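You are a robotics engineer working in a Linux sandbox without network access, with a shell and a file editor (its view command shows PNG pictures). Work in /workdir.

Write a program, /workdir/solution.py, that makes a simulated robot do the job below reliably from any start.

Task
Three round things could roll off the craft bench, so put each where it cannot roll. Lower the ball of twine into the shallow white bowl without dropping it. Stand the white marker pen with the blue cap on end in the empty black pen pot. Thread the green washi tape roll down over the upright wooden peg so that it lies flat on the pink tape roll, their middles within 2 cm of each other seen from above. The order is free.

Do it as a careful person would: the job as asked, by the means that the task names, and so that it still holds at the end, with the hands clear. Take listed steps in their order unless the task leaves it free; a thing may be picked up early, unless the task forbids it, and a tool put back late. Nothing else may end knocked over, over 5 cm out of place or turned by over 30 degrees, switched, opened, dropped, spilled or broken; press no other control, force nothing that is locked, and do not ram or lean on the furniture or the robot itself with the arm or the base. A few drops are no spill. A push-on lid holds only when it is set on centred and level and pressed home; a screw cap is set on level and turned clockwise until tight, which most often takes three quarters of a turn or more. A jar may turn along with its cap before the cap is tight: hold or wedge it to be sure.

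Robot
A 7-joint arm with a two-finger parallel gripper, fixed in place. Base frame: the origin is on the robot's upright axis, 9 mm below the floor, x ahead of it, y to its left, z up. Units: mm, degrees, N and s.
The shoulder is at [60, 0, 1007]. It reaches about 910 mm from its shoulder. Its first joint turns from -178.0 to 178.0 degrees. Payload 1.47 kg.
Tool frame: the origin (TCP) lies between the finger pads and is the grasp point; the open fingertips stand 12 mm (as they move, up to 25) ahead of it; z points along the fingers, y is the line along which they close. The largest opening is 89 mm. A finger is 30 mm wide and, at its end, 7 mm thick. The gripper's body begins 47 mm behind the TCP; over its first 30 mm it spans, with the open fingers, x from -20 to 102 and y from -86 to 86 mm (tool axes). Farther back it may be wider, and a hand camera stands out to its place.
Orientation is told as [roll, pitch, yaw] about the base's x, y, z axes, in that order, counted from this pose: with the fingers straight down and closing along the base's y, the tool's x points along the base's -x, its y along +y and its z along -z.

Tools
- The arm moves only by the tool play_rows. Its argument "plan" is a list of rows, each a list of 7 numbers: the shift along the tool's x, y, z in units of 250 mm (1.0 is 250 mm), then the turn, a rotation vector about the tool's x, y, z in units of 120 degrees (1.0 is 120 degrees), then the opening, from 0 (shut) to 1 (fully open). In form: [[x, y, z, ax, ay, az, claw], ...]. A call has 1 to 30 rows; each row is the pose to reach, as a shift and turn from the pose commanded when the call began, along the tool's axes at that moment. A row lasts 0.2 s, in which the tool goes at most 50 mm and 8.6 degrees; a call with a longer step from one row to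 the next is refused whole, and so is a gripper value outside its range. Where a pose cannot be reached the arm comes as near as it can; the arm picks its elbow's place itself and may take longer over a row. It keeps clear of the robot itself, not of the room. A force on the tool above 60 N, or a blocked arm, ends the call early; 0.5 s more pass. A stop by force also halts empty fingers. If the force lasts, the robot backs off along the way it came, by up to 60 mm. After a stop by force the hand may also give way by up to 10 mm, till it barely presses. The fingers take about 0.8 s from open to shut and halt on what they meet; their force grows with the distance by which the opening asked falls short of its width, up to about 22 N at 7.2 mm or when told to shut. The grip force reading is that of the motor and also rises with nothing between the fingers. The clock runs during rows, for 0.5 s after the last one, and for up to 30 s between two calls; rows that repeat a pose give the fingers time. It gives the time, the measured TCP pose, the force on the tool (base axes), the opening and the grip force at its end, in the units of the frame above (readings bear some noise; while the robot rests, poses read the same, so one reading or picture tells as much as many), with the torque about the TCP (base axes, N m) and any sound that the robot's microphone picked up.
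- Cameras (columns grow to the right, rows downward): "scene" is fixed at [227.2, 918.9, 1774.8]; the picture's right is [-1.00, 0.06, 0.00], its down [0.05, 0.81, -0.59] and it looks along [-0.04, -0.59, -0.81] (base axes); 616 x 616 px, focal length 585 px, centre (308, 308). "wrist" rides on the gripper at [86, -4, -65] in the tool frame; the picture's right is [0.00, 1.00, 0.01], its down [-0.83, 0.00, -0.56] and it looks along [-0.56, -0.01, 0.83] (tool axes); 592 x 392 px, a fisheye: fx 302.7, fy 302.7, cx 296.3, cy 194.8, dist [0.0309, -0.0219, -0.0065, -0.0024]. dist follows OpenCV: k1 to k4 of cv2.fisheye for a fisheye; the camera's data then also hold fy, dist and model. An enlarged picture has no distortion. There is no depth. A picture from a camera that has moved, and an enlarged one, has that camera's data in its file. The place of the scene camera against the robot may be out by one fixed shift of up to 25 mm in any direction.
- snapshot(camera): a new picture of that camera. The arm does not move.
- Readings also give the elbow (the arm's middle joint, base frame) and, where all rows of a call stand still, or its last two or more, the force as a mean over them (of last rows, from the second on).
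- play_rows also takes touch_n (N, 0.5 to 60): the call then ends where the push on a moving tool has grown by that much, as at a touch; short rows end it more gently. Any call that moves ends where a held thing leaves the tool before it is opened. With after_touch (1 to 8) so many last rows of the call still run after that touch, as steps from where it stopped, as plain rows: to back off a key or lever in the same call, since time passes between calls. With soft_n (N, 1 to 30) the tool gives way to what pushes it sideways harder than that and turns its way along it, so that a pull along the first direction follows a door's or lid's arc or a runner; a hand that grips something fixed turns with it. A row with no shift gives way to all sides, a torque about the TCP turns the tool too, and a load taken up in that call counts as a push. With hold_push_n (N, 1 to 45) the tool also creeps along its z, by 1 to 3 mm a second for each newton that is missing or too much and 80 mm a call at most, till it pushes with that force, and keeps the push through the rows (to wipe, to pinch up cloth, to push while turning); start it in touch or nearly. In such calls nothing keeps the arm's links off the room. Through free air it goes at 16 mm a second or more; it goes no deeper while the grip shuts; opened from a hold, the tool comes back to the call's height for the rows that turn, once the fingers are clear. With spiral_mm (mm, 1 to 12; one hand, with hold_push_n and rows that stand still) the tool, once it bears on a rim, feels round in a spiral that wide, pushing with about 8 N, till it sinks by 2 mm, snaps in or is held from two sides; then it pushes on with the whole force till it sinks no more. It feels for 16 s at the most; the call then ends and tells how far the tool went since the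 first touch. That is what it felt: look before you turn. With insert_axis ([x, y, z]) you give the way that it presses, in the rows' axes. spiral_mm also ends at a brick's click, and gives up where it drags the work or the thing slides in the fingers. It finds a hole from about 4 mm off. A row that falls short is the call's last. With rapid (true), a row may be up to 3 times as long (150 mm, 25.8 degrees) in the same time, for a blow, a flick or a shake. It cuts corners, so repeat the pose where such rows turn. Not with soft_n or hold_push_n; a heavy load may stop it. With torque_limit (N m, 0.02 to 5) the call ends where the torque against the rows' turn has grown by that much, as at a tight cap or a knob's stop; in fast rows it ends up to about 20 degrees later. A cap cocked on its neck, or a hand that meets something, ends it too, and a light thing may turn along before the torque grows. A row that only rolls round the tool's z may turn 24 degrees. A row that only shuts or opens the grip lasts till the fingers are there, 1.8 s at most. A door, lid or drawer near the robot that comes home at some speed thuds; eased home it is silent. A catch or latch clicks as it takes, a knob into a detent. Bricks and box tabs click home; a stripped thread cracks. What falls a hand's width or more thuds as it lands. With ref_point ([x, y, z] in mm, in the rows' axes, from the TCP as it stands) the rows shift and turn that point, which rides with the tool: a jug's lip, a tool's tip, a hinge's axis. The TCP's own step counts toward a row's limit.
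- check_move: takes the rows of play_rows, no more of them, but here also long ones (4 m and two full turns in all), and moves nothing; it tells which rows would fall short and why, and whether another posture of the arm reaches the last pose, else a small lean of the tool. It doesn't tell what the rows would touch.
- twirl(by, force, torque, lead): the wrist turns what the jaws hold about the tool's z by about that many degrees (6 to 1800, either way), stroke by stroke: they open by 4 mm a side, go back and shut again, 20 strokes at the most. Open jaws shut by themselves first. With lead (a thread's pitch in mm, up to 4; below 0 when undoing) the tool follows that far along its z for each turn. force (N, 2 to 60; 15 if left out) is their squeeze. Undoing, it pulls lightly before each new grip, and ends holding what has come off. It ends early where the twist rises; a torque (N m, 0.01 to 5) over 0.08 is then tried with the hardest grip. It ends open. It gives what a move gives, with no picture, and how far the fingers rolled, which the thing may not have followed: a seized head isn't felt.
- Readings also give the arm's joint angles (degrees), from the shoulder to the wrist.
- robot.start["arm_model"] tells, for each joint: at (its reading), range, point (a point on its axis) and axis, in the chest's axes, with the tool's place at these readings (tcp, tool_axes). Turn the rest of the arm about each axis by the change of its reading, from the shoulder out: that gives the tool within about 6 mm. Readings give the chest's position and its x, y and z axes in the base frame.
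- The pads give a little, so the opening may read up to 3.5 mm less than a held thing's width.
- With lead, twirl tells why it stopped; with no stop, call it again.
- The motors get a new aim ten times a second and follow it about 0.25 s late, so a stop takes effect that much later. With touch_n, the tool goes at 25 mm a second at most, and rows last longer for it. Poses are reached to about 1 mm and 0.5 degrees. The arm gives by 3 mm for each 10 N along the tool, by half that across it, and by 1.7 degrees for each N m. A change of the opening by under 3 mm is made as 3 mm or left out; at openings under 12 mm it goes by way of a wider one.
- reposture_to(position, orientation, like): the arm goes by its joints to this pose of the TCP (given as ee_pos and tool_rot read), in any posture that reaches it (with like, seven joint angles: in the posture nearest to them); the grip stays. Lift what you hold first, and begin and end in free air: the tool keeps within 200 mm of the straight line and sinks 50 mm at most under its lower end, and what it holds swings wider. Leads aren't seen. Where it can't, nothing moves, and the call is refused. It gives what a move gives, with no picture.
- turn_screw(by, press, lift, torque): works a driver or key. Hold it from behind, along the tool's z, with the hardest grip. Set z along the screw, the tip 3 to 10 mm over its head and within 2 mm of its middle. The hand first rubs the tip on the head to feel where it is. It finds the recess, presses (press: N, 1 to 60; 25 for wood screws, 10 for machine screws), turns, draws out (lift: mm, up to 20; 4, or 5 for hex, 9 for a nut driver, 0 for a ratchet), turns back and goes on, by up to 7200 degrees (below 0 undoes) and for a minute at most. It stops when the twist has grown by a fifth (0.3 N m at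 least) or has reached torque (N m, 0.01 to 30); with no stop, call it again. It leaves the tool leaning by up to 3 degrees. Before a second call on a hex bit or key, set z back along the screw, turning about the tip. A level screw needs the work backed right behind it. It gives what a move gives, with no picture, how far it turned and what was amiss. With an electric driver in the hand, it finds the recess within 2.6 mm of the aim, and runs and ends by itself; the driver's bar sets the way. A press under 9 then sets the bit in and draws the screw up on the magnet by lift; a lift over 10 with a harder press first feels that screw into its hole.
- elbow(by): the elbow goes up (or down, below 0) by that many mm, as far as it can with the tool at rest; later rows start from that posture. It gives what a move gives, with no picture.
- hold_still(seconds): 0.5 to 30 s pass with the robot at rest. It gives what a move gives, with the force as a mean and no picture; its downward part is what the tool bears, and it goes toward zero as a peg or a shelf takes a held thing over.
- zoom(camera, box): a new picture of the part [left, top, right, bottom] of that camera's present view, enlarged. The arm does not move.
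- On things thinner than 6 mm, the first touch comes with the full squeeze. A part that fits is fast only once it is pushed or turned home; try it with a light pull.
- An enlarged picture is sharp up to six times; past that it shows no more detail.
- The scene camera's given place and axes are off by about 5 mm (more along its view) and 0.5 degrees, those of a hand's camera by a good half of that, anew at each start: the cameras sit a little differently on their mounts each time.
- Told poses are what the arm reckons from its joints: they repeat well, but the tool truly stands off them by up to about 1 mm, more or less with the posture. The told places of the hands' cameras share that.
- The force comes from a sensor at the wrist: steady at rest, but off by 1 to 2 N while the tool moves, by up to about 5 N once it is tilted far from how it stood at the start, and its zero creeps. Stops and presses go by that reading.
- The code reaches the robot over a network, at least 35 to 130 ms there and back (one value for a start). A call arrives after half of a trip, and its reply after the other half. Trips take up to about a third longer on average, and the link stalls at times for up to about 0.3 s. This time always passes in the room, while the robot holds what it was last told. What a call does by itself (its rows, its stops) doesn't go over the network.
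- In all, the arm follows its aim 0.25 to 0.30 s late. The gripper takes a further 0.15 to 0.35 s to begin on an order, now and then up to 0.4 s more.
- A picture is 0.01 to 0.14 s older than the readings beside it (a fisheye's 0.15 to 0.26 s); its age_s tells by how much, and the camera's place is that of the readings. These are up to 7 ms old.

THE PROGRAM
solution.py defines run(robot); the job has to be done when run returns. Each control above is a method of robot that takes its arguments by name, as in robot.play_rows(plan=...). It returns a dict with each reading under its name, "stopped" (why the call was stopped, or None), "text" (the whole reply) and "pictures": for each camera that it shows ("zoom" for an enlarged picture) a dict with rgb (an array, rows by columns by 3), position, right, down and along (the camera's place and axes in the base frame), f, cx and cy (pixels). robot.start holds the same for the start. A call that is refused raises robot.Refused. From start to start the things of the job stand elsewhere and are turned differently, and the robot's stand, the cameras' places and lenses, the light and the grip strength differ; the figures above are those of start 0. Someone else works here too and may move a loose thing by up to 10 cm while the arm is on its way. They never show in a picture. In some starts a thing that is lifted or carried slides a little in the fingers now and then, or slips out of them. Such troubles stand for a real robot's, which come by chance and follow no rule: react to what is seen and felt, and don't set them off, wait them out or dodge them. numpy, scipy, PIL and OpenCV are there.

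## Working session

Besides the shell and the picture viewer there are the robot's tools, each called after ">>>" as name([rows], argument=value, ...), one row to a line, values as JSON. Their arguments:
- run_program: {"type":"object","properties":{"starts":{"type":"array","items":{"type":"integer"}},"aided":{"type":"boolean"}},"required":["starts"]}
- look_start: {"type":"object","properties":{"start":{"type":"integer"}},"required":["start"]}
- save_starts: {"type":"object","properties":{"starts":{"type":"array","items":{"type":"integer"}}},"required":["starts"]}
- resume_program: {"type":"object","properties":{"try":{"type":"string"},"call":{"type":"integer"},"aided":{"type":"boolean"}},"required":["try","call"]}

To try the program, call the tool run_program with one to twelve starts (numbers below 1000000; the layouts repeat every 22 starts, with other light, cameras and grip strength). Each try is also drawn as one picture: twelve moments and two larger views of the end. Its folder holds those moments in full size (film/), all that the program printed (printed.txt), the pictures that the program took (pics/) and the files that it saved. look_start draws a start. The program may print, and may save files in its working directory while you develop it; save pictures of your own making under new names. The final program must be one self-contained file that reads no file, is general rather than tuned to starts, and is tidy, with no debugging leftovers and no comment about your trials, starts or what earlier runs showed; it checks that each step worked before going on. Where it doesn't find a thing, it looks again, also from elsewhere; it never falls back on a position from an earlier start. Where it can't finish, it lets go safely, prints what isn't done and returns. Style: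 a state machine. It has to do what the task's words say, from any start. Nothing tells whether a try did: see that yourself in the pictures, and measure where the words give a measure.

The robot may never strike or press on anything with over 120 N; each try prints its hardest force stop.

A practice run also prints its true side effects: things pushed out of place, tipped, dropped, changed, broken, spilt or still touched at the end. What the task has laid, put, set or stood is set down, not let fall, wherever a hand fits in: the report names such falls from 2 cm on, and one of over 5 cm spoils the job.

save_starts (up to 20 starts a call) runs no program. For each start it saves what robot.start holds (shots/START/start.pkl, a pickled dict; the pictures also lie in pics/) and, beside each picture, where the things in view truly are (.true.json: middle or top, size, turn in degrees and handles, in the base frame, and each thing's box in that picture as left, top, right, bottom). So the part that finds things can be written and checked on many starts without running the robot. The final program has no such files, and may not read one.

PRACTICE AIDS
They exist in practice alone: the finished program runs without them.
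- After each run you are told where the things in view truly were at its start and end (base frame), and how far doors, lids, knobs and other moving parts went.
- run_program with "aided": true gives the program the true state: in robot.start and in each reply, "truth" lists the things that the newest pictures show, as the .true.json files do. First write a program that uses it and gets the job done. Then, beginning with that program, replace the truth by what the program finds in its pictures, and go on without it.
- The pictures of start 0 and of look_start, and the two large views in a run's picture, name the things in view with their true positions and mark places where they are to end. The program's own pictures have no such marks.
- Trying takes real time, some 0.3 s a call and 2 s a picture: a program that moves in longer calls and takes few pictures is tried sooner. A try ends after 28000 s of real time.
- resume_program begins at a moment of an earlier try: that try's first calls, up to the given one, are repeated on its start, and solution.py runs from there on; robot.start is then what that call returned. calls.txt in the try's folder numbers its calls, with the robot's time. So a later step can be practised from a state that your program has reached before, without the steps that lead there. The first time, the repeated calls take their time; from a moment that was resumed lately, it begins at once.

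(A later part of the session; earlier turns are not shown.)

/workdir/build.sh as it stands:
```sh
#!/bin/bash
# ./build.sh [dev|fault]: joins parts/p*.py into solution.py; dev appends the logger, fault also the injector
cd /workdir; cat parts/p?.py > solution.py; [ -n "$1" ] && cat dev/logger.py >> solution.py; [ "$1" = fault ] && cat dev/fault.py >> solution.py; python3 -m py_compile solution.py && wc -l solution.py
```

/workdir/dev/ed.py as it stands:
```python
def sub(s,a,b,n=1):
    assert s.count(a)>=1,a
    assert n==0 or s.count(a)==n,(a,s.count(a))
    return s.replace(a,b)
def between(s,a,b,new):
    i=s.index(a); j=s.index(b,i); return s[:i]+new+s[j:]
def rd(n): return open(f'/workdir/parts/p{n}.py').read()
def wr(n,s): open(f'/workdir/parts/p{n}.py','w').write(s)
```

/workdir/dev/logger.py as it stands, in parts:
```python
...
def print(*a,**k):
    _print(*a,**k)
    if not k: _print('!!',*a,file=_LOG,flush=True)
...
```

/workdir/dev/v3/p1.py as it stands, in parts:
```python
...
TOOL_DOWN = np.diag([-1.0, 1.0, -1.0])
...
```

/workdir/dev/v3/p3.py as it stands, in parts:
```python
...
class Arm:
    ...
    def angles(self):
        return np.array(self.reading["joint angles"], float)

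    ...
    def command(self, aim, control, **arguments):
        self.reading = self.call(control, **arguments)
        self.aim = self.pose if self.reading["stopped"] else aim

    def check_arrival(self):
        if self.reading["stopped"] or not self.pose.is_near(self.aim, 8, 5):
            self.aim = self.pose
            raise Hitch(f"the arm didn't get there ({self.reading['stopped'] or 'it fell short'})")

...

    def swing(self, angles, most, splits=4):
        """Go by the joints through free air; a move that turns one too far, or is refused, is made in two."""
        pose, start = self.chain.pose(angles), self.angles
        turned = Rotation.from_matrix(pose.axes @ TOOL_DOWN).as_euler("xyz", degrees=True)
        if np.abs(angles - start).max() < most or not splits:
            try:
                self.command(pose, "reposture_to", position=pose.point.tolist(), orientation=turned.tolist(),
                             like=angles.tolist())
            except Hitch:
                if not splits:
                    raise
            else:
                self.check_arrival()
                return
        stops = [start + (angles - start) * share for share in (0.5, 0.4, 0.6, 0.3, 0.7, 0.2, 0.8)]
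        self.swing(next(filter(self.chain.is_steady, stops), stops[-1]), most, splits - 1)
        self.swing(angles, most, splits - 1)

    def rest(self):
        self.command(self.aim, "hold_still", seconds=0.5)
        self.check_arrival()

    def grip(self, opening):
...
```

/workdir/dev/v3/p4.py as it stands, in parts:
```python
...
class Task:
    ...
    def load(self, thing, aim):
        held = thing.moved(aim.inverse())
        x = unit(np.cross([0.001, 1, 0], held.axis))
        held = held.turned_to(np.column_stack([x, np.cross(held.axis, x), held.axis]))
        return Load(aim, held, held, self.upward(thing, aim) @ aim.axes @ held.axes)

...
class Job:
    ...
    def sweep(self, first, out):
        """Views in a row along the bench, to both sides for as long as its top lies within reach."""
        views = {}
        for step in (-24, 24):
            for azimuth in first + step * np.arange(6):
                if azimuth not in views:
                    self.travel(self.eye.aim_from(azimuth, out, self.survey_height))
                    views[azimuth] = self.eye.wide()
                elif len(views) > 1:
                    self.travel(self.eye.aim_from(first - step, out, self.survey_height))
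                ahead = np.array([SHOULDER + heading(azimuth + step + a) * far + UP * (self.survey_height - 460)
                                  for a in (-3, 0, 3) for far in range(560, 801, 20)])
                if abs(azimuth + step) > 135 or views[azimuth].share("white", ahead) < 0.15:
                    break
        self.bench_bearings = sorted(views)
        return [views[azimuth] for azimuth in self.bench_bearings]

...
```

```bash
cd /workdir && cat parts/p1.py; cat dev/sum.sh dev/lg.sh dev/ed.py dev/logger.py
```

```text
"""Put the twine in the bowl, the marker in the pen pot and the green tape roll on the peg.

Things are found and measured by fitting their outlines in enlarged pictures of the hand camera.
A state machine then takes each thing, carries it, sets it down by touch and checks the result.
Lengths are in mm and angles in degrees.
"""
from collections import Counter
from copy import copy
from dataclasses import dataclass, replace
from enum import Enum, auto
from itertools import product

import cv2
import numpy as np
from scipy import ndimage
from scipy.optimize import least_squares
from scipy.spatial import ConvexHull, cKDTree
from scipy.spatial.transform import Rotation

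# ---------------------------------------------------------------- geometry

UP = np.array([0.0, 0.0, 1.0])
TOOL_DOWN = np.diag([-1.0, 1.0, -1.0])
SHOULDER = np.array([60.0, 0.0, 0.0])
REACH = (280.0, 950.0)
FULL_OPENING = 89.0
FINGER_HALF_WIDTH = 15.0


def sin(degrees):
    return np.sin(np.radians(degrees))


def cos(degrees):
    return np.cos(np.radians(degrees))


def wrap(degrees):
    return (degrees + 180.0) % 360.0 - 180.0


def unit(v):
    return v / np.maximum(np.linalg.norm(v, axis=-1, keepdims=True), 1e-9)


def heading(azimuth):
    return np.array([cos(azimuth), sin(azimuth), 0.0])


def azimuth_of(v):
    return float(np.degrees(np.arctan2(v[1], v[0])))


def bearing(point):
    """The direction in which a point lies from the shoulder."""
    return azimuth_of(point - SHOULDER)


def apart(a, b):
    """The distance between two points, seen from above."""
    return float(np.hypot(a[0] - b[0], a[1] - b[1]))


def at_height(point, z):
    return np.array([point[0], point[1], z], float)


def turn(vector):
    return Rotation.from_rotvec(vector, degrees=True).as_matrix()


def frame(azimuth, tilt):
    """Axes with a level y, whose z leans from straight down toward the azimuth by tilt."""
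    z = heading(azimuth) * sin(tilt) - UP * cos(tilt)
    x = heading(azimuth) * cos(tilt) + UP * sin(tilt)
    return np.column_stack([x, np.cross(z, x), z])


@dataclass(frozen=True, eq=False)
class Pose:
    """A place with three axes, which are the columns of `axes`."""
    point: np.ndarray
    axes: np.ndarray

    @property
    def ahead(self):
        """The level direction of its x; for the tool, that is the camera's side."""
        return heading(azimuth_of(self.axes[:, 0]))

    def place(self, points):
        return self.point + points @ self.axes.T

    def then(self, other):
        return Pose(self.place(other.point), self.axes @ other.axes)

    def inverse(self):
        return Pose(-self.point @ self.axes, self.axes.T)

    def shifted(self, by):
        return Pose(self.point + by, self.axes)

    def raised(self, by):
        return self.shifted(UP * by)

    def swung(self, by):
        """Shifted, and turned as far as the arm swings about the shoulder with that shift."""
        return Pose(self.point + by, turn(UP * (bearing(self.point + by) - bearing(self.point))) @ self.axes)

    def way_to(self, other):
        """The shift and the rotation vector, in its own axes, that lead to another pose."""
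        way = self.inverse().then(other)
        return way.point, Rotation.from_matrix(way.axes).as_rotvec(degrees=True)

    def is_near(self, other, distance, angle):
        shift, twist = self.way_to(other)
        return np.linalg.norm(shift) < distance and np.linalg.norm(twist) < angle


def aim_with(tool_point, place, axes):
    """The tool pose that brings a point which rides with the tool to a place."""
    return Pose(place - axes @ tool_point, axes)


def steps_along(route, stride, swing=6.0):
    """Poses at most a stride and a swing apart that lead in straight lines through the route."""
    steps = []
    for a, b in zip(route, route[1:]):
        shift, twist = a.way_to(b)
        count = int(np.ceil(max(np.linalg.norm(shift) / stride, np.linalg.norm(twist) / swing, 1)))
        steps += [a.then(Pose(shift * t, turn(twist * t))) for t in np.arange(1, count + 1) / count]
    return steps


def revolve(*profile, count=40):
    """Points on rings about z, one ring for each (radius, height)."""
    a = np.arange(count) * 360.0 / count
    return np.vstack([np.column_stack([r * cos(a), r * sin(a), np.full(count, float(h))])
                      for r, h in profile])


def corners(xs, ys, zs):
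    return np.array(list(product(xs, ys, zs)), float)


def fingertip(opening):
    """How far the fingertips stand ahead of the TCP; they swing on parallel links."""
    return float(np.sqrt(54.7 ** 2 - (opening / 2 - 9.5) ** 2) - 30.0)


def jaw_parts(opening):
    """Convex pieces of the two fingers and their links, in tool axes."""
    y, z = opening / 2, fingertip(opening)
    plate = corners((-16, 16), (y, y + 7), (z - 40, z))
    back = corners((-8, 8), (y + 5, y + 14), (z - 50, z - 8))
    outline = [(y + 2, z - 42), (y + 17, z - 42), (y + 42, z - 78), (y + 40, z - 86), (16, -52)]
    links = np.array([(x, a, b) for x in (-13, 13) for a, b in outline])
    return [part * [1, side, 1] for side in (-1, 1) for part in (plate, back, links)]


def wrist_parts(mount):
    """Convex pieces of the gripper's body, its camera and the wrist, in tool axes."""
    camera = mount.place(corners((-15, 15), (-15, 15), (-32, 0)))
    return [np.vstack([corners((-24, 24), (-52, 52), [-47]), corners((-38, 38), (-52, 52), [-160])]),
            corners((-57, -30), (-18, 18), (-126, -84)),
            np.vstack([camera, corners([30], (-6, 6), (-135, -118))]),
            revolve((45, -160), (55, -195), (115, -215), (122, -290), count=12)]


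PALM = corners((-26, 26), (-52, 52), (-80, -47))


#!/bin/bash
# sum.sh run : oddities in the logs of a run
cd /workdir; grep -H "SINGULAR\|REFUSED\|SLID\|blocked\|  check " runs/$1*/log.txt | sed -E 's/runs\/[0-9]+_start//; s/\/log.txt//; s/  +/ /g' | cut -c1-90 | head -${2:-40}; python3 dev/unrest.py $1 | head -5
#!/bin/bash
# lg.sh run from to : compact log (from/to may be sed addresses)
sed -n "${2:-1},${3:-60}p" runs/$1/log.txt | sed -E 's/stopped in row ([0-9]+): the force on the tool changed[^[]*\./TOUCH\1/; s/  +/ /g; s/\[ /[/g; s/; another posture of the arm reaches the last pose/ AP/; s/ miss \[[^]]*\] F \[[^]]*\] op [0-9.]*//; s/reposture_to position=//; s/orientation=//' | grep -v "^[0-9]* zoom *$\|^[0-9]* hold" | cut -c1-${W:-150} | uniq -f1
def sub(s,a,b,n=1):
    assert s.count(a)>=1,a
    assert n==0 or s.count(a)==n,(a,s.count(a))
    return s.replace(a,b)
def between(s,a,b,new):
    i=s.index(a); j=s.index(b,i); return s[:i]+new+s[j:]
def rd(n): return open(f'/workdir/parts/p{n}.py').read()
def wr(n,s): open(f'/workdir/parts/p{n}.py','w').write(s)


# ======== development only
import pickle as _pk, time as _tm
_LOG=open('log.txt','w'); _ST={}
np.set_printoptions(precision=1,suppress=True,linewidth=250)
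def _log(*a): print(*a,file=_LOG,flush=True)
def _truth(r):
    out=''
    for n,t in zip(['ball','bowl','pen','pot','roll','pink'],r.get('truth') or []):
        v=np.array([*t['centre'],t['tilt']])
        if n in _ST and np.abs(_ST[n]-v).max()>1.1:
            out+=' %s%s'%(n,v.astype(int))
            if 'ee_pos' in r and np.linalg.norm(v[:3]-r['ee_pos'])<90: out+='tool%s'%tool_pose(r).inverse().place(v[:3])
        if n not in _ST or np.abs(_ST[n]-v).max()>1.1: _ST[n]=v
    return out
class _Spy:
    def __init__(s,r): s.r=r; s.start=r.start; s.Refused=r.Refused; s.n=0; s.ch=Chain(r.start); _truth(r.start)
    def __getattr__(s,k):
        def f(**a):
            s.n+=1
            try: r=getattr(s.r,k)(**a)
            except s.Refused:
                _log(s.n,'  REFUSED',k,*[f'{x}={np.array(v)}' for x,v in a.items() if x!='plan']); raise
            if 'joint angles' in r and k not in('check_move','zoom'):
                sg=np.linalg.norm(s.ch.slopes(s.ch.links(np.array(r['joint angles']))),-2)
                if sg<.11: _log('   SINGULAR %.3f'%sg,k)
            if k=='check_move':
                if 'short' in r['text']: _log(s.n,'  check',r['text'][:170])
            elif k=='zoom': _log(s.n,'  zoom',_truth(r))
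            else: _log(s.n,' ',k[:4],len(a.get('plan',[])) or ('like%.0f'%np.abs(np.array(a['like'])-r['joint angles']).max() if 'like' in a else ''),'t%.0f'%r['time_s'],np.array(r['ee_pos']),*(['miss',np.array(r['ee_pos'])-a['position']] if 'like' in a else []),'F',np.array(r['force']),'op',r['opening'],'q',np.array(r['joint angles']).astype(int),r['stopped'] or '',*[f'{x}={r[x]}' for x in r if 'sound' in x or 'heard' in x or 'short' in x],_truth(r))
            return r
        return f
def _desc(s): return 'None' if not s else '%s c%s ax%s r%.1f l%.1f s%.2f'%(s.kind.name,s.centre,np.round(s.axis*100).astype(int),s.radius,s.length,s.score)
def _wrap(name):
    g=getattr(Job,name)
    def f(self,*a,**k):
        _log('==',name,self.task.kind.name if self.task else ''); return g(self,*a,**k)
    setattr(Job,name,f)
for _s in State:
    if hasattr(Job,_s.name.lower()) and _s is not State.DONE: _wrap(_s.name.lower())
_loc=Job.locate
def _locate(self,kind,*a,**k):
    r=_loc(self,kind,*a,**k); _log('    locate',kind.name,_desc(r)); return r
Job.locate=_locate
_fit=fit; _IM=[]
def fit(solid,views,*a,**k):
    import sys
    r=_fit(solid,views,*a,**k); who=sys._getframe(1).f_code.co_name
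    if '<genexpr>'==who and sys._getframe(2).f_code.co_name=='as_held' and solid.kind is None: who='slid'
    if who=='as_held': who='look_at_load'
    if who=='find_again': who=sys._getframe(2).f_code.co_name
    if who not in('settle','<genexpr>','<listcomp>') and views:
        v=views[-1]; _log('    fit',who,_desc(r),'d',r.centre-solid.centre,'tool',v.tool.inverse().place(r.centre))
        im=np.ascontiguousarray(v.rgb[:,:,::-1]).copy(); im[v.layers['free']<.5,0]//=2
        for o in r.kind.outlines: cv2.polylines(im,[cv2.convexHull((v.project(r.place(o.shape))*16).astype(np.int32))],True,(0,0,255),1,cv2.LINE_AA,4)
        im=cv2.resize(im,(270,270),interpolation=cv2.INTER_AREA); cv2.putText(im,'%s %.2f'%(who,r.score),(3,14),0,.5,(255,0,255),1); _IM.append(im)
    return r
def _w2(cls,name):
    g=getattr(cls,name)
    def f(self,*a,**k):
        r=g(self,*a,**k); _log('    '+name,*[x for x in a if isinstance(x,str)],'%.2f'%r if isinstance(r,float) else _desc(r) if name=='result' else (r[0],len(r[1]),r[2]) if name=='route' else r); return r
    setattr(cls,name,f)
for _c in (TwineTask,PenTask,RollTask): _w2(_c,'holder_shows'); _w2(_c,'result')
_ah=PenTask.as_held
def _as_held(self,view,load):
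    r=_ah(self,view,load); _log('    fit look_at_load',_desc(r),'tool',view.tool.inverse().place(r.centre)); return r
PenTask.as_held=_as_held
_w2(View,'share'); _w2(Job,'plan_grasp'); _w2(Surroundings,'route')
_ll=Job.look_at_load
def _look(self):
    v=_ll(self); d=self.load.solid.centre-self.load.taken_as.centre; _log('    HELD',self.task.kind.name,d,'%.2f'%self.load.solid.score,'SLID' if np.linalg.norm(d)>4 else ''); return v
Job.look_at_load=_look
_print=print
def print(*a,**k):
    _print(*a,**k)
    if not k: _print('!!',*a,file=_LOG,flush=True)
def run(robot):
    _pk.dump({k:v for k,v in robot.start.items()},open('start.pkl','wb'))
    t=_tm.time(); j=Job(_Spy(robot))
    try: j.run()
    finally:
        _log('level',j.level,'bearings',np.array(j.bench_bearings),'real',_tm.time()-t)
        ims=_IM+[_IM[0]*0]*(-len(_IM)%7)
        cv2.imwrite('fits.png',np.vstack([np.hstack(ims[i:i+7]) for i in range(0,len(ims),7)]))
```

```bash
cd /workdir && cat parts/p2.py
```

```text
# ---------------------------------------------------------------- pictures

def ramp(values, low, high):
    return np.clip((values - low) / (high - low), 0, 1).astype(np.float32)


def log_colours(rgb):
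    """How red, how yellow and how light each pixel is."""
    log = np.log(cv2.GaussianBlur(rgb.astype(np.float32), (0, 0), 0.9) + 8)
    return log[..., 0] - log[..., 1], log[..., 1] - log[..., 2], log.mean(2)


def bench_colour(rgb, usual=None):
    """The commonest light, pale colour of a picture, near the usual one if that is known."""
    r, y, l = (cv2.blur(a, (5, 5))[::3, ::3].ravel() for a in log_colours(rgb))
    strange = 0 if usual is None else np.hypot(r - usual[0], y - usual[1]) / 0.05
    bins = np.linspace(-0.25, 0.25, 51)
    counts = np.histogram2d(r, y, (bins, bins), weights=np.exp(4 * (l - l.max()) - strange ** 2))[0]
    i, j = np.unravel_index(ndimage.gaussian_filter(counts, 1.2).argmax(), counts.shape)
    nearest = np.argsort(np.hypot(r - bins[i] - 0.005, y - bins[j] - 0.005))[:len(r) // 8]
    return [float(np.median(values[nearest])) for values in (r, y, l)]


def colour_layers(rgb, white):
    """How strongly each pixel shows each colour, measured against the given white."""
    red, yellow, light = (values - zero for values, zero in zip(log_colours(rgb), white))
    vivid = np.hypot(red, yellow)
    layers = {
        "free": np.ones_like(light),
        "light": light,
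        "white": ramp(light, -0.5, -0.3) * ramp(-vivid, -0.08, -0.04),
        "black": ramp(-light, 0.35, 1.05) * ramp(-vivid, -0.35, -0.18),
        "green": ramp(np.minimum(-red, yellow), 0.04, 0.2),
        "blue": ramp(np.minimum(-yellow, 0.25 - 2 * red), 0.08, 0.32),
        "pink": ramp(np.minimum(red - yellow, 1.5 * red), 0.08, 0.3) * ramp(-red, -0.8, -0.6),
        "tan": ramp(np.minimum(yellow, 2.5 * red + 0.03), 0.05, 0.19),
        "china": np.clip(6 * (red + yellow), -0.8, 0.8) * ramp(-vivid, -0.2, -0.1) + 2 * light,
    }
    layers["painted"] = np.max([layers["green"], layers["blue"], ramp(red - yellow, 0.2, 0.4)], 0)
    return layers


def camera_pose(picture):
    return Pose(np.array(picture["position"], float),
                np.column_stack([picture["right"], picture["down"], picture["along"]]))


class View:
    """An undistorted picture with its camera's place; `free` marks what the hand doesn't cover."""

    def __init__(self, picture, tool, usual_white=None):
        self.rgb = np.asarray(picture["rgb"])
        self.camera = camera_pose(picture)
        self.tool = tool
        self.f = float(picture["f"])
        self.middle = np.array([picture["cx"], picture["cy"]], float) - 0.5
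        self.white = bench_colour(self.rgb, usual_white)
        self.layers = colour_layers(self.rgb, self.white)

    def depth(self, points):
        return np.maximum((points - self.camera.point) @ self.camera.axes[:, 2], 5.0)

    def project(self, points):
        across = (points - self.camera.point) @ self.camera.axes[:, :2]
        return self.middle + self.f * across / self.depth(points)[..., None]

    def rays(self, pixels):
        across = (pixels - self.middle) / self.f
        return unit(across @ self.camera.axes[:, :2].T + self.camera.axes[:, 2])

    def on_level(self, pixels, level):
        rays = self.rays(pixels)
        return self.camera.point + rays * (level - self.camera.point[2]) / rays[:, 2:]

    def sample(self, layer, pixels):
        count = pixels.size // 2
        grid = np.resize(pixels.astype(np.float32), (count // 512 + 1, 512, 2))
        border = cv2.BORDER_CONSTANT if layer == "free" else cv2.BORDER_REPLICATE
        values = cv2.remap(self.layers[layer], grid, None, cv2.INTER_LINEAR, borderMode=border)
        return values.ravel()[:count].reshape(pixels.shape[:-1])

    def share(self, layer, points):
        """How much of a colour those of the points show that aren't hidden."""
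        pixels = self.project(points)
        free = self.sample("free", pixels)
        return float(np.sum(self.sample(layer, pixels) * free) / max(free.sum(), 1))

    def cover(self, points):
        """Mark the outline of a convex body as hidden."""
        hull = cv2.convexHull(np.round(self.project(points)).astype(np.int32))
        cv2.fillConvexPoly(self.layers["free"], hull, 0.0)


def shared_details(first, second):
    """The pixels at which two views show the same details."""
    sift = cv2.SIFT_create(contrastThreshold=0.02)
    (keys_a, codes_a), (keys_b, codes_b) = (
        sift.detectAndCompute(cv2.cvtColor(v.rgb, cv2.COLOR_RGB2GRAY), v.layers["free"].astype(np.uint8))
        for v in (first, second))
    matches = cv2.BFMatcher(crossCheck=True).match(codes_a, codes_b) if keys_a and keys_b else []
    return (np.reshape([keys_a[m.queryIdx].pt for m in matches], (-1, 2)) - 0.25,
            np.reshape([keys_b[m.trainIdx].pt for m in matches], (-1, 2)) - 0.25)


def detail_heights(first, second, pixels_a, pixels_b):
    """The height at which each pair of rays meets, or nan where the two pass each other by."""
    a, b = first.rays(pixels_a), second.rays(pixels_b)
    base, normal = second.camera.point - first.camera.point, np.cross(a, b)
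    drop = -a[:, 2] * np.sum(np.cross(base, b) * normal, 1) / np.maximum(np.sum(normal ** 2, 1), 1e-9)
    meet = (np.abs(unit(normal) @ base) < 7) & (drop > 250) & (drop < 750)
    return np.where(meet, first.camera.point[2] - drop, np.nan)


# ---------------------------------------------------------------- things

@dataclass(frozen=True, eq=False)
class Outline:
    """A convex piece whose border shows as an edge in one colour layer."""
    shape: np.ndarray
    layer: str
    sign: int = 1               # -1 where the colour lies outside the border
    cut_at: float = np.inf      # the height at which the piece runs on with no edge


@dataclass(frozen=True, eq=False)
class Kind:
    """A round thing's look. Its shapes are in units of its radius and its length."""
    name: str
    radius: float               # a usual size, from which the search spreads
    length: float
    outlines: tuple
    rings: tuple = ()           # circles by which it is spotted: (radius, height, colour layer)
    stretch: float = 0.01       # how freely the length varies against the radius


TWINE = Kind("ball of twine", 36.5, 70.0,
             (Outline(revolve((0.62, 0), (0.82, 0.07), (0.94, 0.22), (1, 0.5), (0.94, 0.78),
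                              (0.82, 0.93), (0.62, 1)), "tan"),),
             ((1, 0.5, "tan"),))
BOWL = Kind("white bowl", 49.5, 35.0, (Outline(revolve((1, 0.95)), "china"),), ((1, 0.95, "china"),))
PEN = Kind("marker pen", 9.0, 135.0,
           (Outline(revolve((1, 0.66), (0.95, 0.975), (0.65, 1)), "blue", cut_at=0.66),
            Outline(revolve((0.92, 0), (0.92, 0.055)), "blue", cut_at=0.055)))
POT = Kind("pen pot", 40.0, 98.0,
           (Outline(revolve((0.97, 0), (1, 0.95), (1, 0.99)), "black"),),
           ((1, 1, "black"), (0.97, 0.03, "black")), 0.02)
ROLL = Kind("green tape roll", 22.0, 15.0,
            (Outline(revolve((1, 0), (1, 1)), "green"), Outline(revolve((0.72, 1)), "green", -1)),
            ((1, 0.7, "green"),))
PINK = Kind("pink tape roll", 22.0, 15.0, (Outline(revolve((1, 0), (1, 1)), "pink"),), ((1, 0.7, "pink"),))
PEG = Kind("wooden peg", 9.0, 120.0,
           (Outline(revolve((1, 0.45), (1, 0.93), (0.5, 1)), "tan", cut_at=0.45),), stretch=0.15)
PAD = np.array([(side * (11.7 + (4 - inset) * cos(a)), y, z)
                for y, inset in ((44.5, 0.4), (46.5, 0), (50.7, 0)) for side in (-1, 1)
                for a in (0, 30, 60, 90) for z in (8 + (4 - inset) * sin(a), -13)])
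OPEN_FINGERS = Kind("fingers", 1.0, 1.0,
                    tuple(Outline(PAD * [1, side, 1], "light", -1, -13) for side in (-1, 1)))


@dataclass(frozen=True, eq=False)
class Solid:
    """A thing in space: its own z runs from its foot along its length."""
    kind: Kind
    foot: np.ndarray
    axes: np.ndarray
    radius: float
    length: float
    score: float = 0.0

    @property
    def axis(self):
        return self.axes[:, 2]

    @property
    def centre(self):
        return self.foot + self.axis * self.length / 2

    @property
    def top(self):
        return self.foot + self.axis * self.length

    @property
    def lying(self):
        return abs(self.axis[2]) < 0.7

    @property
    def extent(self):
        return max(self.radius, self.length / 2)

    def place(self, shape):
        return self.foot + (shape * [self.radius, self.radius, self.length]) @ self.axes.T

    def moved(self, pose):
        return replace(self, foot=pose.place(self.foot), axes=pose.axes @ self.axes)

    def turned_to(self, axes):
        return replace(self, foot=self.centre - axes[:, 2] * self.length / 2, axes=axes)

    def wall(self):
        rings = [(1, h) for h in np.linspace(0, 1, 2 + int(self.length / 10))]
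        return self.place(revolve(*rings, count=8 + int(self.radius / 2)))

    def surface(self):
        return np.vstack([self.wall(), self.place(revolve((0.5, 0), (0.5, 1), count=8 + int(self.radius / 2)))])

    def changed(self, by):
        """Shifted (3), turned about its centre (2), scaled (1) and stretched (1), in its own axes."""
        axes = self.axes @ turn([by[3], by[4], 0])
        foot = self.centre + self.axes @ by[:3] - axes[:, 2] * self.length / 2
        return replace(self, foot=foot, axes=axes, radius=self.radius * np.exp(by[5]),
                       length=self.length * np.exp(by[5] + by[6]))


def outline_edges(view, solid, outline, reach):
    """Points along one outline, their normals, the way to the nearest edge and its strength."""
    shape, layer, sign = outline.shape, outline.layer, outline.sign
    pixels = view.project(solid.place(shape))
    hull = cv2.convexHull(pixels.astype(np.float32), returnPoints=False).ravel()
    hull = np.append(hull, hull[0])
    run = np.append(0, np.cumsum(np.linalg.norm(np.diff(pixels[hull], axis=0), axis=1)))
    count = int(np.clip(run[-1] / 3, 12, 160))
    stops = (np.arange(count) + 0.5) * run[-1] / count
    points = np.column_stack([np.interp(stops, run, shape[hull, k]) for k in range(3)])
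    side = np.clip(np.searchsorted(run, stops), 1, len(hull) - 1)
    normals = unit(pixels[hull[side]] - pixels[hull[side - 1]])[:, ::-1] * [1, -1]
    spots = view.project(solid.place(points))
    normals *= np.sign(np.sum(normals * (spots - spots.mean(0))))
    size = float(np.median(view.depth(solid.place(points)))) / view.f
    step = max(0.5, 0.15 / size, reach / size / 24)
    span = max(reach / size, 2.5)
    offsets = np.arange(-np.ceil(span / step) - 4, np.ceil(span / step) + 5) * step
    lines = spots[:, None] + normals[:, None] * offsets[:, None]
    slope = -sign * 5 * ndimage.gaussian_filter1d(view.sample(layer, lines), 2, axis=1, order=1)
    free = ndimage.minimum_filter1d(view.sample("free", lines), 9, axis=1) > 0.9
    slope *= free
    best = np.argmax(slope[:, 1:-1] * np.exp(-(offsets[1:-1] / span) ** 2), 1) + 1
    before, peak, after = (slope[np.arange(count), best + k] for k in (-1, 0, 1))
    refine = np.clip((after - before) / np.maximum(2 * (2 * peak - before - after), 1e-6), -1, 1)
    edged = np.abs(points[:, 2] - outline.cut_at) > 1e-6
    seen = edged & free[:, len(offsets) // 2]
    way = (offsets[best] + refine * step) * size
    return points[seen], normals[seen] * size, way[seen], ramp(peak, 0.08, 0.25)[seen], size, edged.sum()


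def fit(solid, views, slack, reaches=(10, 6, 4, 2.5, 1.5, 1.5)):
    """Move a solid onto its edges in the views. `slack` tells how far each of its values may go.

    The score of the result is the share of its outline that lies on edges."""
    slack = np.asarray(slack, float)
    state, score = np.zeros(7), 0.0
    for reach in reaches:
        now = solid.changed(state * slack)
        nudged = [solid.changed((state + 0.01 * e) * slack) for e in np.eye(7)]
        normal, pull, hits, total = np.eye(7), -state, 0.0, 0.0
        for view, outline in product(views, solid.kind.outlines):
            points, normals, way, strength, size, count = outline_edges(view, now, outline, reach)
            total += max(len(points), 0.4 * count)
            if len(points) == 0:
                continue
            spots = view.project(now.place(points))
            slopes = np.column_stack([np.sum((view.project(n.place(points)) - spots) * normals, 1) / 0.01
                                      for n in nudged])
            weights = strength / (1 + (way / max(0.5 * reach, size)) ** 2) ** 2 / (1 + size) ** 2
            normal += slopes.T @ (slopes * weights[:, None])
            pull = pull + slopes.T @ (way * weights)
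            hits += np.sum(strength * (np.abs(way) < 0.5 + size + 0.02 * solid.radius))
        state = np.clip(state + np.linalg.solve(normal, pull), -4, 4)
        score = hits / max(total, 1)
    return replace(solid.changed(state * slack), score=float(score))


GRID = 2.0
GOOD_FIT = 0.55


def grid_points(middle, half, z):
    """A level grid of points around a place."""
    steps = np.arange(-half, half + 1, GRID)
    x, y = np.meshgrid(middle[0] + steps, middle[1] + steps)
    return np.dstack([x, y, np.full_like(x, z)])


def in_reach(points):
    out = np.linalg.norm((points - SHOULDER)[..., :2], axis=-1)
    return (out > REACH[0]) & (out < REACH[1])


def ring_response(view, layer, grid, radius):
    """For each point of the grid, how well the colour ends on a circle around it."""
    pixels = view.project(grid)
    top = cv2.GaussianBlur(view.sample(layer, pixels), (0, 0), 1.0)
    free = cv2.erode(view.sample("free", pixels), np.ones((3, 3)))
    down, right = np.gradient(top)
    scale = free / (np.hypot(down, right) + 0.03)
    steps = np.arange(-int(radius / GRID) - 2, int(radius / GRID) + 3) * GRID
    x, y = np.meshgrid(steps, steps)
    ring = np.exp(-((np.hypot(x, y) - radius) / GRID) ** 2)
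    ring /= -ring.sum() * radius
    return cv2.filter2D(right * scale, -1, ring * x) + cv2.filter2D(down * scale, -1, ring * y)


def ring_guesses(kind, view, level, middle, half):
    """Likely places of a thing that stands on the level."""
    scales = np.linspace(0.84, 1.16, 2 + int(kind.radius / 8))
    grid = grid_points(middle, half, level)
    maps = np.array([np.mean([ring_response(view, layer, grid + UP * h * kind.length * s, r * kind.radius * s)
                              for r, h, layer in kind.rings], 0) for s in scales])
    best = maps.max(0) * in_reach(grid)
    peaks = np.argwhere((best == ndimage.maximum_filter(best, 21)) & (best > 0.22))
    for i, j in sorted(peaks, key=lambda p: -best[tuple(p)])[:3]:
        s = scales[maps[:, i, j].argmax()]
        yield Solid(kind, grid[i, j], np.eye(3), kind.radius * s, kind.length * s, float(best[i, j]))


def pen_guesses(view, level, middle, half):
    """Likely places of the lying marker: a blue cap with a small blue end in line with it."""
    grid = grid_points(middle, half, level + PEN.radius)
    pixels = view.project(grid)
    labels, count = ndimage.label(view.sample("blue", pixels) * view.sample("free", pixels) * in_reach(grid) > 0.4)
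    blobs = [grid[labels == k] for k in range(1, count + 1)]
    for cap, end in product(blobs, blobs):
        if 400 < len(cap) * GRID ** 2 < 1800 and 25 < len(end) * GRID ** 2 < 450:
            line = cap.mean(0) - end.mean(0)
            length = np.linalg.norm(line) / 0.8
            long_way = np.linalg.eigh(np.cov(cap.T))[1][:, 2]
            if 100 < length < 170 and abs(long_way @ unit(line)) > cos(20):
                yield Solid(PEN, end.mean(0) - 0.03 * line, frame(azimuth_of(line), 90),
                            length * PEN.radius / PEN.length, length, 1.0)


def showing(views, solid):
    """The views that show most of the solid."""
    points = np.vstack([solid.place(outline.shape) for outline in solid.kind.outlines])
    return [v for v in views if v.sample("free", v.project(points)).mean() > 0.7]


def settle(solid, views, rise=1.0):
    """Fit a thing that rests on a level, on its end or on its side."""
    slack = (rise, 8, 8, 10, 0) if solid.lying else (8, 8, rise, 0, 0)
    return fit(solid, showing(views, solid), (*slack, 0.06, solid.kind.stretch))


def find_again(solid, views):
    """Fit a resting thing whose size and height are known."""
    return fit(solid, views, (0.3, 6, 6, 5, 0, 0, 0) if solid.lying else (6, 6, 0.3, 0, 0, 0, 0))


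def best_of(solids):
    """The best fitting solid of a likely size, or None if none fits."""
    good = [s for s in solids if s.score > GOOD_FIT and 0.76 < s.radius / s.kind.radius < 1.3]
    return max(good, key=lambda s: s.score, default=None)


def candidates(kind, views, level, middle=None, half=420):
    """Fits at all places that look like the thing, around `middle` or under each camera."""
    guesses = []
    for view in views:
        area = (view.camera.point if middle is None else middle, half)
        guesses += pen_guesses(view, level, *area) if kind is PEN else ring_guesses(kind, view, level, *area)
    distinct = []
    for guess in sorted(guesses, key=lambda g: -g.score):
        if all(apart(guess.centre, other.centre) > 6 for other in distinct):
            distinct.append(guess)
    tipped = [guess.turned_to(frame(azimuth, 90))
              for guess in distinct[:3] for azimuth in (0, 45, 90, 135) if kind is TWINE]
    fits = [(settle(guess, views), guess.score) for guess in distinct[:10] + tipped]
    return [replace(found, score=min(found.score, 2 * likeness)) for found, likeness in fits]


def peg_through(pink, views, level):
    """The peg that stands in the pink roll's hole."""
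    foot = at_height(pink.centre, level)
    return best_of(settle(Solid(PEG, foot, np.eye(3), PEG.radius, length), views)
                   for length in np.linspace(0.8, 1.2, 5) * PEG.length)


def clutter_points(views, level, known):
    """Points that fill the other coloured things on the bench, carved out of the views."""
    floor = grid_points(SHOULDER, REACH[1], level)[::3, ::3]
    floor = floor[in_reach(floor)]
    heights, tops = np.arange(10, 130, 10), np.zeros(len(floor))
    for height in heights:
        seen, painted = np.zeros((2, len(floor)))
        for view in views:
            pixels = view.project(floor + UP * height)
            free = view.sample("free", pixels) > 0.5
            seen += free
            painted += free & (view.sample("painted", pixels) > 0.3)
        tops[(seen >= 2) & (painted == seen)] = height
    points = np.vstack([floor[tops >= height] + UP * height for height in heights])
    own = cKDTree(np.vstack([solid.surface()[:, :2] for solid in known] + [SHOULDER[:2]]))
    return points[own.query(points[:, :2])[0] > 14]


# ---------------------------------------------------------------- calibration

def remount(views, mount):
    for view in views:
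        view.camera = view.tool.then(mount)


def mount_by_fingers(views, mount):
    """Shift the camera's mount so that the open fingers show where they are known to be."""
    view, lightest = copy(views[0]), np.max([v.rgb for v in views], 0)
    view.layers = colour_layers(lightest, bench_colour(lightest))
    view.camera = mount
    fingers = fit(Solid(OPEN_FINGERS, np.zeros(3), np.eye(3), 1, 1), [view], (5, 5, 5, 0, 0, 0, 0),
                  (12, 8, 6, 4, 3, 2, 1.5, 1, 1))
    return mount.shifted(-fingers.foot) if fingers.score > GOOD_FIT else mount


def calibrate(views, mount):
    """The hand camera's true mount and the bench's height, from a row of overlapping views."""
    mount = mount_by_fingers(views, mount)
    remount(views, mount)
    pairs = [(a, b, *shared_details(a, b)) for a, b in zip(views, views[1:])]
    heights = [detail_heights(*pair) for pair in pairs]
    every = np.concatenate(heights)
    support = (np.abs(every[:, None] - every) < 4).sum(1)
    if support.max(initial=0) < 25:
        return mount, None
    level = every[support.argmax()]
    flat = [(a, b, p[np.abs(h - level) < 8], q[np.abs(h - level) < 8])
            for (a, b, p, q), h in zip(pairs, heights)]

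    def turned(values):
        return Pose(np.zeros(3), turn(values[:3])).then(mount)

    def gaps(values):
        remount(views, turned(values))
        return np.concatenate([3 * values[:3]] + [(a.on_level(p, values[3]) - b.on_level(q, values[3])).ravel()
                                                  for a, b, p, q in flat])

    values = least_squares(gaps, [0, 0, 0, level], loss="cauchy", f_scale=0.7).x
    mount = mount_by_fingers(views, turned(values))
    remount(views, mount)
    return mount, float(values[3])
```

```bash
cd /workdir && dev/sum.sh 024 60; for s in 1007 1008 1012 1005; do echo == $s; grep -n -B3 -A3 "SINGULAR 0.0[0-7]" runs/024_start$s/log.txt | sed -E 's/  +/ /g; s/ miss \[[^]]*\] F \[[^]]*\]//' | cut -c1-170 | head -24; done
```

```text
1001: SINGULAR 0.095 reposture_to
1004: SINGULAR 0.108 play_rows
1004: SINGULAR 0.101 play_rows
1004: SINGULAR 0.098 play_rows
1004: SINGULAR 0.098 play_rows
1005: SINGULAR 0.067 reposture_to
1005: SINGULAR 0.100 play_rows
1005: SINGULAR 0.084 play_rows
1006: HELD marker pen [-7.2 0.4 0.3] 0.95 SLID
1007:90 REFUSED reposture_to position=[ 479.2 518.5 1131.7] orientation=[-47.1 56. 175.2] 
1007: SINGULAR 0.043 reposture_to
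1007: SINGULAR 0.022 reposture_to
1007: SINGULAR 0.023 reposture_to
1007: SINGULAR 0.059 reposture_to
1007: HELD marker pen [ 4.8 -0.2 -4.1] 0.94 SLID
1007: HELD marker pen [ 4.8 -0.2 -4.1] 0.90 SLID
1008:87 REFUSED reposture_to position=[296.4 491.4 841.2] orientation=[ 4.2 33.6 -114.3] l
1008:89 REFUSED reposture_to position=[296.4 491.4 841.2] orientation=[ 4.2 33.6 -114.3] l
1008: SINGULAR 0.039 reposture_to
1008: SINGULAR 0.070 reposture_to
1009: SINGULAR 0.082 reposture_to
1010:17 REFUSED reposture_to position=[-216.9 365.3 1041.7] orientation=[ -0. 21.8 -53. ] 
1010:19 REFUSED reposture_to position=[-216.9 365.3 1041.7] orientation=[ -0. 21.8 -53. ] 
1010:21 REFUSED reposture_to position=[-216.9 365.3 1041.7] orientation=[ -0. 21.8 -53. ] 
1010:22 REFUSED reposture_to position=[-197.5 378.9 1041.7] orientation=[ -0. 21.7 -56.1] 
1010:24 REFUSED reposture_to position=[-197.5 378.9 1041.7] orientation=[ -0. 21.7 -56.1] 
1010: HELD marker pen [ 3.7 -0.1 -3.9] 0.97 SLID
1011: SINGULAR 0.101 play_rows
1011: SINGULAR 0.101 play_rows
1011: SINGULAR 0.096 play_rows
1011: SINGULAR 0.096 play_rows
1011: HELD marker pen [ 5.6 -0. -4.6] 0.94 SLID
1012:86 REFUSED reposture_to position=[ 527.5 444.6 1095. ] orientation=[-41.5 53.4 172.4]
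1012: SINGULAR 0.020 reposture_to
1012: SINGULAR 0.023 reposture_to
1012: SINGULAR 0.061 reposture_to
383 dF pct [0.2 0.5 0.9] miss pct [0.8 1.6 2.2]
largest dF
024_start1010 84 0.5 1.0 [ -4  19   0 103   0  35   0]
024_start1010 127 0.4 0.9 [ 58  11   4 114  -1  32   1]
024_start1003 99 0.2 0.9 [42 37  0 98 -1 32  0]
== 1007
151- HELD green tape roll [ 0.4 -0. -0.2] 0.90 
152- route (0, 2, 150)
153-90 REFUSED reposture_to position=[ 479.2 518.5 1131.7] orientation=[-47.1 56. 175.2] like=[ 62. 9.3 -0.2 109.3 67.5 -14.3 -35.1]
154: SINGULAR 0.043 reposture_to
155-91 repo like4 t122 [ 502.9 492.5 1085.9] op 45.9 q [ 59 13 1 108 78 -18 -45] 
156: SINGULAR 0.022 reposture_to
157-92 repo like3 t123 [ 478.1 519.2 1133.5] op 45.9 q [ 62 9 0 108 70 -14 -38] 
158: SINGULAR 0.023 reposture_to
159-93 repo like2 t124 [ 440.7 544.5 1191.9] op 45.9 q [ 64 4 -1 108 60 -9 -29] 
160: SINGULAR 0.059 reposture_to
161-94 repo like3 t125 [ 392.5 560.8 1248. ] op 45.9 q [ 66 0 -1 108 49 -2 -20] 
162-95 repo like3 t126 [ 323.4 562.2 1313.6] op 45.9 q [ 65 -7 2 108 35 5 -7] 
163-96 repo like4 t127 [ 236.1 590. 1224.5] op 45.9 q [ 68 -6 4 107 0 25 24] 
== 1008
150-87 REFUSED reposture_to position=[296.4 491.4 841.2] orientation=[ 4.2 33.6 -114.3] like=[ 54.6 15.8 1.7 130.7 -72.6 -0.8 64.5]
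151-88 repo like3 t116 [319.2 402.4 843.5] op 42.8 q [ 28 16 5 141 -76 -29 33] 
152-89 REFUSED reposture_to position=[296.4 491.4 841.2] orientation=[ 4.2 33.6 -114.3] like=[ 54.6 15.8 1.7 130.7 -72.6 -0.8 64.5]
153: SINGULAR 0.039 reposture_to
154-90 repo like3 t118 [303.1 473.3 835.5] op 42.8 q [ 52 15 0 133 -72 -6 57] 
155: SINGULAR 0.070 reposture_to
156-91 repo like2 t120 [296.1 491.5 841.1] op 42.8 q [ 56 15 0 131 -70 -1 62] 
157-92 repo like2 t121 [280.6 518.5 852. ] op 42.8 q [ 63 15 0 127 -69 7 72] 
158-93 repo like5 t124 [190.1 584.8 921.5] op 42.8 q [ 81 15 4 115 -68 40 105] 
== 1012
148- route (0, 2, 150)
149-86 REFUSED reposture_to position=[ 527.5 444.6 1095. ] orientation=[-41.5 53.4 172.4] like=[ 55. 7.3 -0.4 115.4 67.4 -13.9 -34.1]
150-87 repo like1 t120 [571.2 290.7 942.6] op 45.1 q [ 49 20 0 114 97 -30 -60] 
151: SINGULAR 0.020 reposture_to
152-88 repo like6 t122 [ 527. 445. 1095.5] op 45.1 q [ 50 7 5 113 73 -14 -40] 
153: SINGULAR 0.023 reposture_to
154-89 repo like8 t123 [ 493.5 479.8 1138.9] op 45.1 q [ 55 3 1 113 65 -8 -33] 
155: SINGULAR 0.061 reposture_to
156-90 repo like1 t125 [ 442.2 510.2 1184.4] op 45.1 q [ 58 -1 0 115 46 -2 -15] 
157-91 repo like6 t127 [ 375.6 528.6 1228.5] op 45.1 q [ 56 -7 5 116 34 6 -5] 
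158-92 repo like3 t129 [ 266.6 536.8 1186.8] op 45.1 q [ 63 -12 5 117 0 26 25] 
== 1005
145- HELD green tape roll [-0.4 -0.2 0.3] 0.98 
146- route (0, 1, 0)
147-84 repo like2 t112 [280.9 331.6 884.9] op 46.1 q [ 82 -3 3 156 84 -31 -37] 
148: SINGULAR 0.067 reposture_to
149-85 repo like2 t114 [329.6 388.9 932.7] op 46.1 q [ 62 -10 1 148 73 0 -62] 
150-86 repo like1 t114 [344. 392. 953.4] op 46.1 q [ 56 -12 2 146 70 8 -68] 
151-87 repo like0 t116 [ 374.7 372.2 1011.9] op 46.1 q [ 43 -17 0 140 59 29 -82] 
```

```bash
cd /workdir && python3 - <<'E'
import json,glob,numpy as np,re
out=[]
for f in sorted(glob.glob('shots/*/**/*scene*.true.json',recursive=True)):
    d=json.load(open(f))
    L=d if isinstance(d,list) else d.get('things',d)
    s=int(f.split('/')[1])
    b=[np.degrees(np.arctan2(t['centre'][1],t['centre'][0]-60)) for t in L if 'centre' in t]
    out.append((s,round(min(b)),round(max(b))))
print(sorted(out))
E
grep -h "^level" runs/024*/log.txt | cut -c1-120; W=170 dev/lg.sh 024_start1010 1 30
```

```text
[(0, 3, 84), (1, 12, 81), (2, 4, 86), (3, 18, 92), (4, 26, 82), (5, 13, 94), (6, 24, 90), (7, 1, 82), (8, 15, 68), (9, -5, 78), (10, 15, 73), (11, 9, 69), (12, 6, 76), (13, 14, 68), (14, 6, 74), (15, 7, 81), (16, 14, 83), (17, 6, 93), (18, 16, 95), (19, 10, 70), (20, 2, 73), (21, 9, 88), (22, 3, 84), (23, 12, 81), (24, 4, 86), (25, 18, 92), (26, 26, 82), (27, 13, 94), (28, 24, 90), (29, 1, 82), (30, 15, 68), (31, -5, 78), (32, 15, 73), (33, 9, 69), (34, 6, 76), (35, 14, 68), (36, 6, 74), (37, 7, 81), (38, 14, 83), (39, 6, 93)]
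level 789.9121597039891 bearings [ 0.3 24.3 48.3 72.3 96.3] real 218.05159258842468
level 727.7214448537959 bearings [-80.8 -56.8 -32.8  -8.8  15.2  39.2  63.2  87.2 111.2] real 235.11892890930176
level 757.6157735602382 bearings [  4.9  28.9  52.9  76.9 100.9] real 204.78700065612793
level 826.3480637810761 bearings [-6.8 17.2 41.2 65.2 89.2] real 210.5713710784912
level 715.5413652990557 bearings [22.3 46.3 70.3 94.3] real 199.92167973518372
level 836.6537250014723 bearings [ -4.7  19.3  43.3  67.3  91.3 115.3] real 217.63693523406982
level 754.6126336210763 bearings [ 0.9 24.9 48.9 72.9 96.9] real 245.66864037513733
level 826.6506914626553 bearings [10.3 34.3 58.3 82.3] real 206.71739959716797
level 717.6023772856472 bearings [-9. 15. 39. 63. 87.] real 224.2825002670288
level 739.2514824422468 bearings [-5.7 18.3 42.3 66.3 90.3] real 228.30712604522705
level 845.8772651272735 bearings [ 1.9 25.9 49.9 73.9 97.9] real 221.7245705127716
== survey 
1 play 4 t1 [418.6 43.8 1052.2] F [0.2 0.1 -0.1] op 88.9 q [81 -46 -51 123 -34 90 -139] 
2 repo like1 t5 [514.5 56.9 1041.7] q [7 -19 0 131 0 46 0] 
 share white 0.13
 share white 0.90
5 repo like1 t8 [452.7 236.1 1041.7] q [29 -19 1 132 0 46 0] 
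 share white 0.80
8 repo like2 t11 [322.1 375.6 1041.3] q [53 -19 1 132 0 46 0] 
 share white 0.84
11 repo like1 t13 [145.4 449.5 1041.5] q [77 -20 1 132 0 46 0] 
 share white 0.21
14 repo like3 t16 [-44.1 445.2 1041.8] q [100 -20 2 132 1 46 0] 
 share white 0.97
17 REFUSED [-216.9 365.3 1041.7] [-0. 21.8 -53. ] like=[127.2 -19.9 0. 132.1 -0.1 46. 0.3]
18 repo like3 t19 [-134.6 414.4 1041.5] q [110 -19 3 132 2 46 -1] 
19 REFUSED [-216.9 365.3 1041.7] [-0. 21.8 -53. ] like=[127.2 -19.9 0. 132.1 -0.1 46. 0.3]
20 repo like3 t20 [-177.4 391.3 1041.5] q [115 -19 4 132 2 46 -1] 
21 REFUSED [-216.9 365.3 1041.7] [-0. 21.8 -53. ] like=[127.2 -19.9 0. 132.1 -0.1 46. 0.3]
22 REFUSED [-197.5 378.9 1041.7] [-0. 21.7 -56.1] like=[121.5 -19.9 2.4 132. 1.1 46.2 -0.6]
23 repo like2 t21 [-187.3 385.3 1041.6] q [116 -20 5 132 2 46 -1] 
```

```bash
cd /workdir && python3 - <<'E'
exec(open('dev/ed.py').read())
s=rd(3)
s=between(s,'    def swing(self, angles, most, splits=4):','    def rest(self):','''    def swing(self, angles, most, splits=4):
        """Go by the joints through free air.

        A move that turns a joint too far, or is refused, is made in two if it has a steady posture on its way."""
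        pose, start = self.chain.pose(angles), self.angles
        turned = Rotation.from_matrix(pose.axes @ TOOL_DOWN).as_euler("xyz", degrees=True)
        stops = [start + (angles - start) * share for share in (0.5, 0.4, 0.6, 0.3, 0.7, 0.2, 0.8) if splits]
        stop = next(filter(self.chain.is_steady, stops), None)
        if stop is None or np.abs(angles - start).max() < most:
            try:
                self.command(pose, "reposture_to", position=pose.point.tolist(), orientation=turned.tolist(),
                             like=angles.tolist())
            except Hitch:
                if stop is None:
                    raise
            else:
                self.check_arrival()
                return
        self.swing(stop, most, splits - 1)
        self.swing(angles, most, splits - 1)

''')
wr(3,s)
s=rd(4)
s=sub(s,'abs(azimuth + step) > 135','abs(azimuth + step) > 118')
wr(4,s)
E
./build.sh dev
```

```text
1617 solution.py
```

>>> run_program(starts=[1029])

```text
start 1029: the program ran to its end; ended at 354 s after 269 calls; force stops 0; side effects: none; picture: runs/025_start1029/film.png
truly, at the start (base frame, mm): ball of twine middle [384.0, 380.0, 874.0], turned -40.0 degrees; bead dish middle [797.0, 72.0, 856.0], turned 86.0 degrees; marker pen middle [207.0, 520.0, 845.0], turned -168.0 degrees; pen pot middle [24.0, 730.0, 886.0], turned -20.0 degrees; washi tape roll middle [534.0, 337.0, 844.0], turned 44.0 degrees; washi tape roll middle [328.0, 627.0, 857.0], turned 154.0 degrees
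truly, at the end (base frame, mm): ball of twine middle [796.0, 72.0, 881.0], turned -84.0 degrees; bead dish middle [797.0, 72.0, 856.0], turned 86.0 degrees; marker pen middle [20.0, 740.0, 908.0], turned 117.0 degrees; pen pot middle [24.0, 731.0, 886.0], turned -20.0 degrees; washi tape roll middle [329.0, 624.0, 873.0], turned -165.0 degrees; washi tape roll middle [328.0, 627.0, 857.0], turned 154.0 degrees; red blending brush middle [734.0, 329.0, 879.0], turned -23.0 degrees; folded card front middle [1028.0, 187.0, 867.0], turned to 31.0 degrees (shut 0.0, open 180.0); green card middle [897.0, 301.0, 837.0], turned -44.0 degrees; folded card middle [1035.0, 181.0, 837.0], turned -39.0 degrees
truly, parts that move: folded card front turns from 0 (shut) to 180 (open) degrees: 31 at the start, 31 to 31 on the way, 31 at the end; blue ink pad lid turns from 0 (shut) to 178 (open) degrees: -0 at the start, -0 to -0 on the way, -0 at the end; red ink pad lid turns from 0 (shut) to 178 (open) degrees: -0 at the start, -0 to -0 on the way, -0 at the end
CARRY: reposture_to was refused: it found no way there; nothing moved
CARRY: reposture_to was refused: it found no way there; nothing moved
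CARRY: reposture_to was refused: it found no way there; nothing moved
CARRY: reposture_to was refused: it found no way there; nothing moved
CARRY: reposture_to was refused: it found no way there; nothing moved
CARRY: reposture_to was refused: it found no way there; nothing moved
APPROACH: the marker pen is no longer where it was
CARRY: reposture_to was refused: it found no way there; nothing moved
ball of twine: in its place
green tape roll: in its place
marker pen: in its place
```

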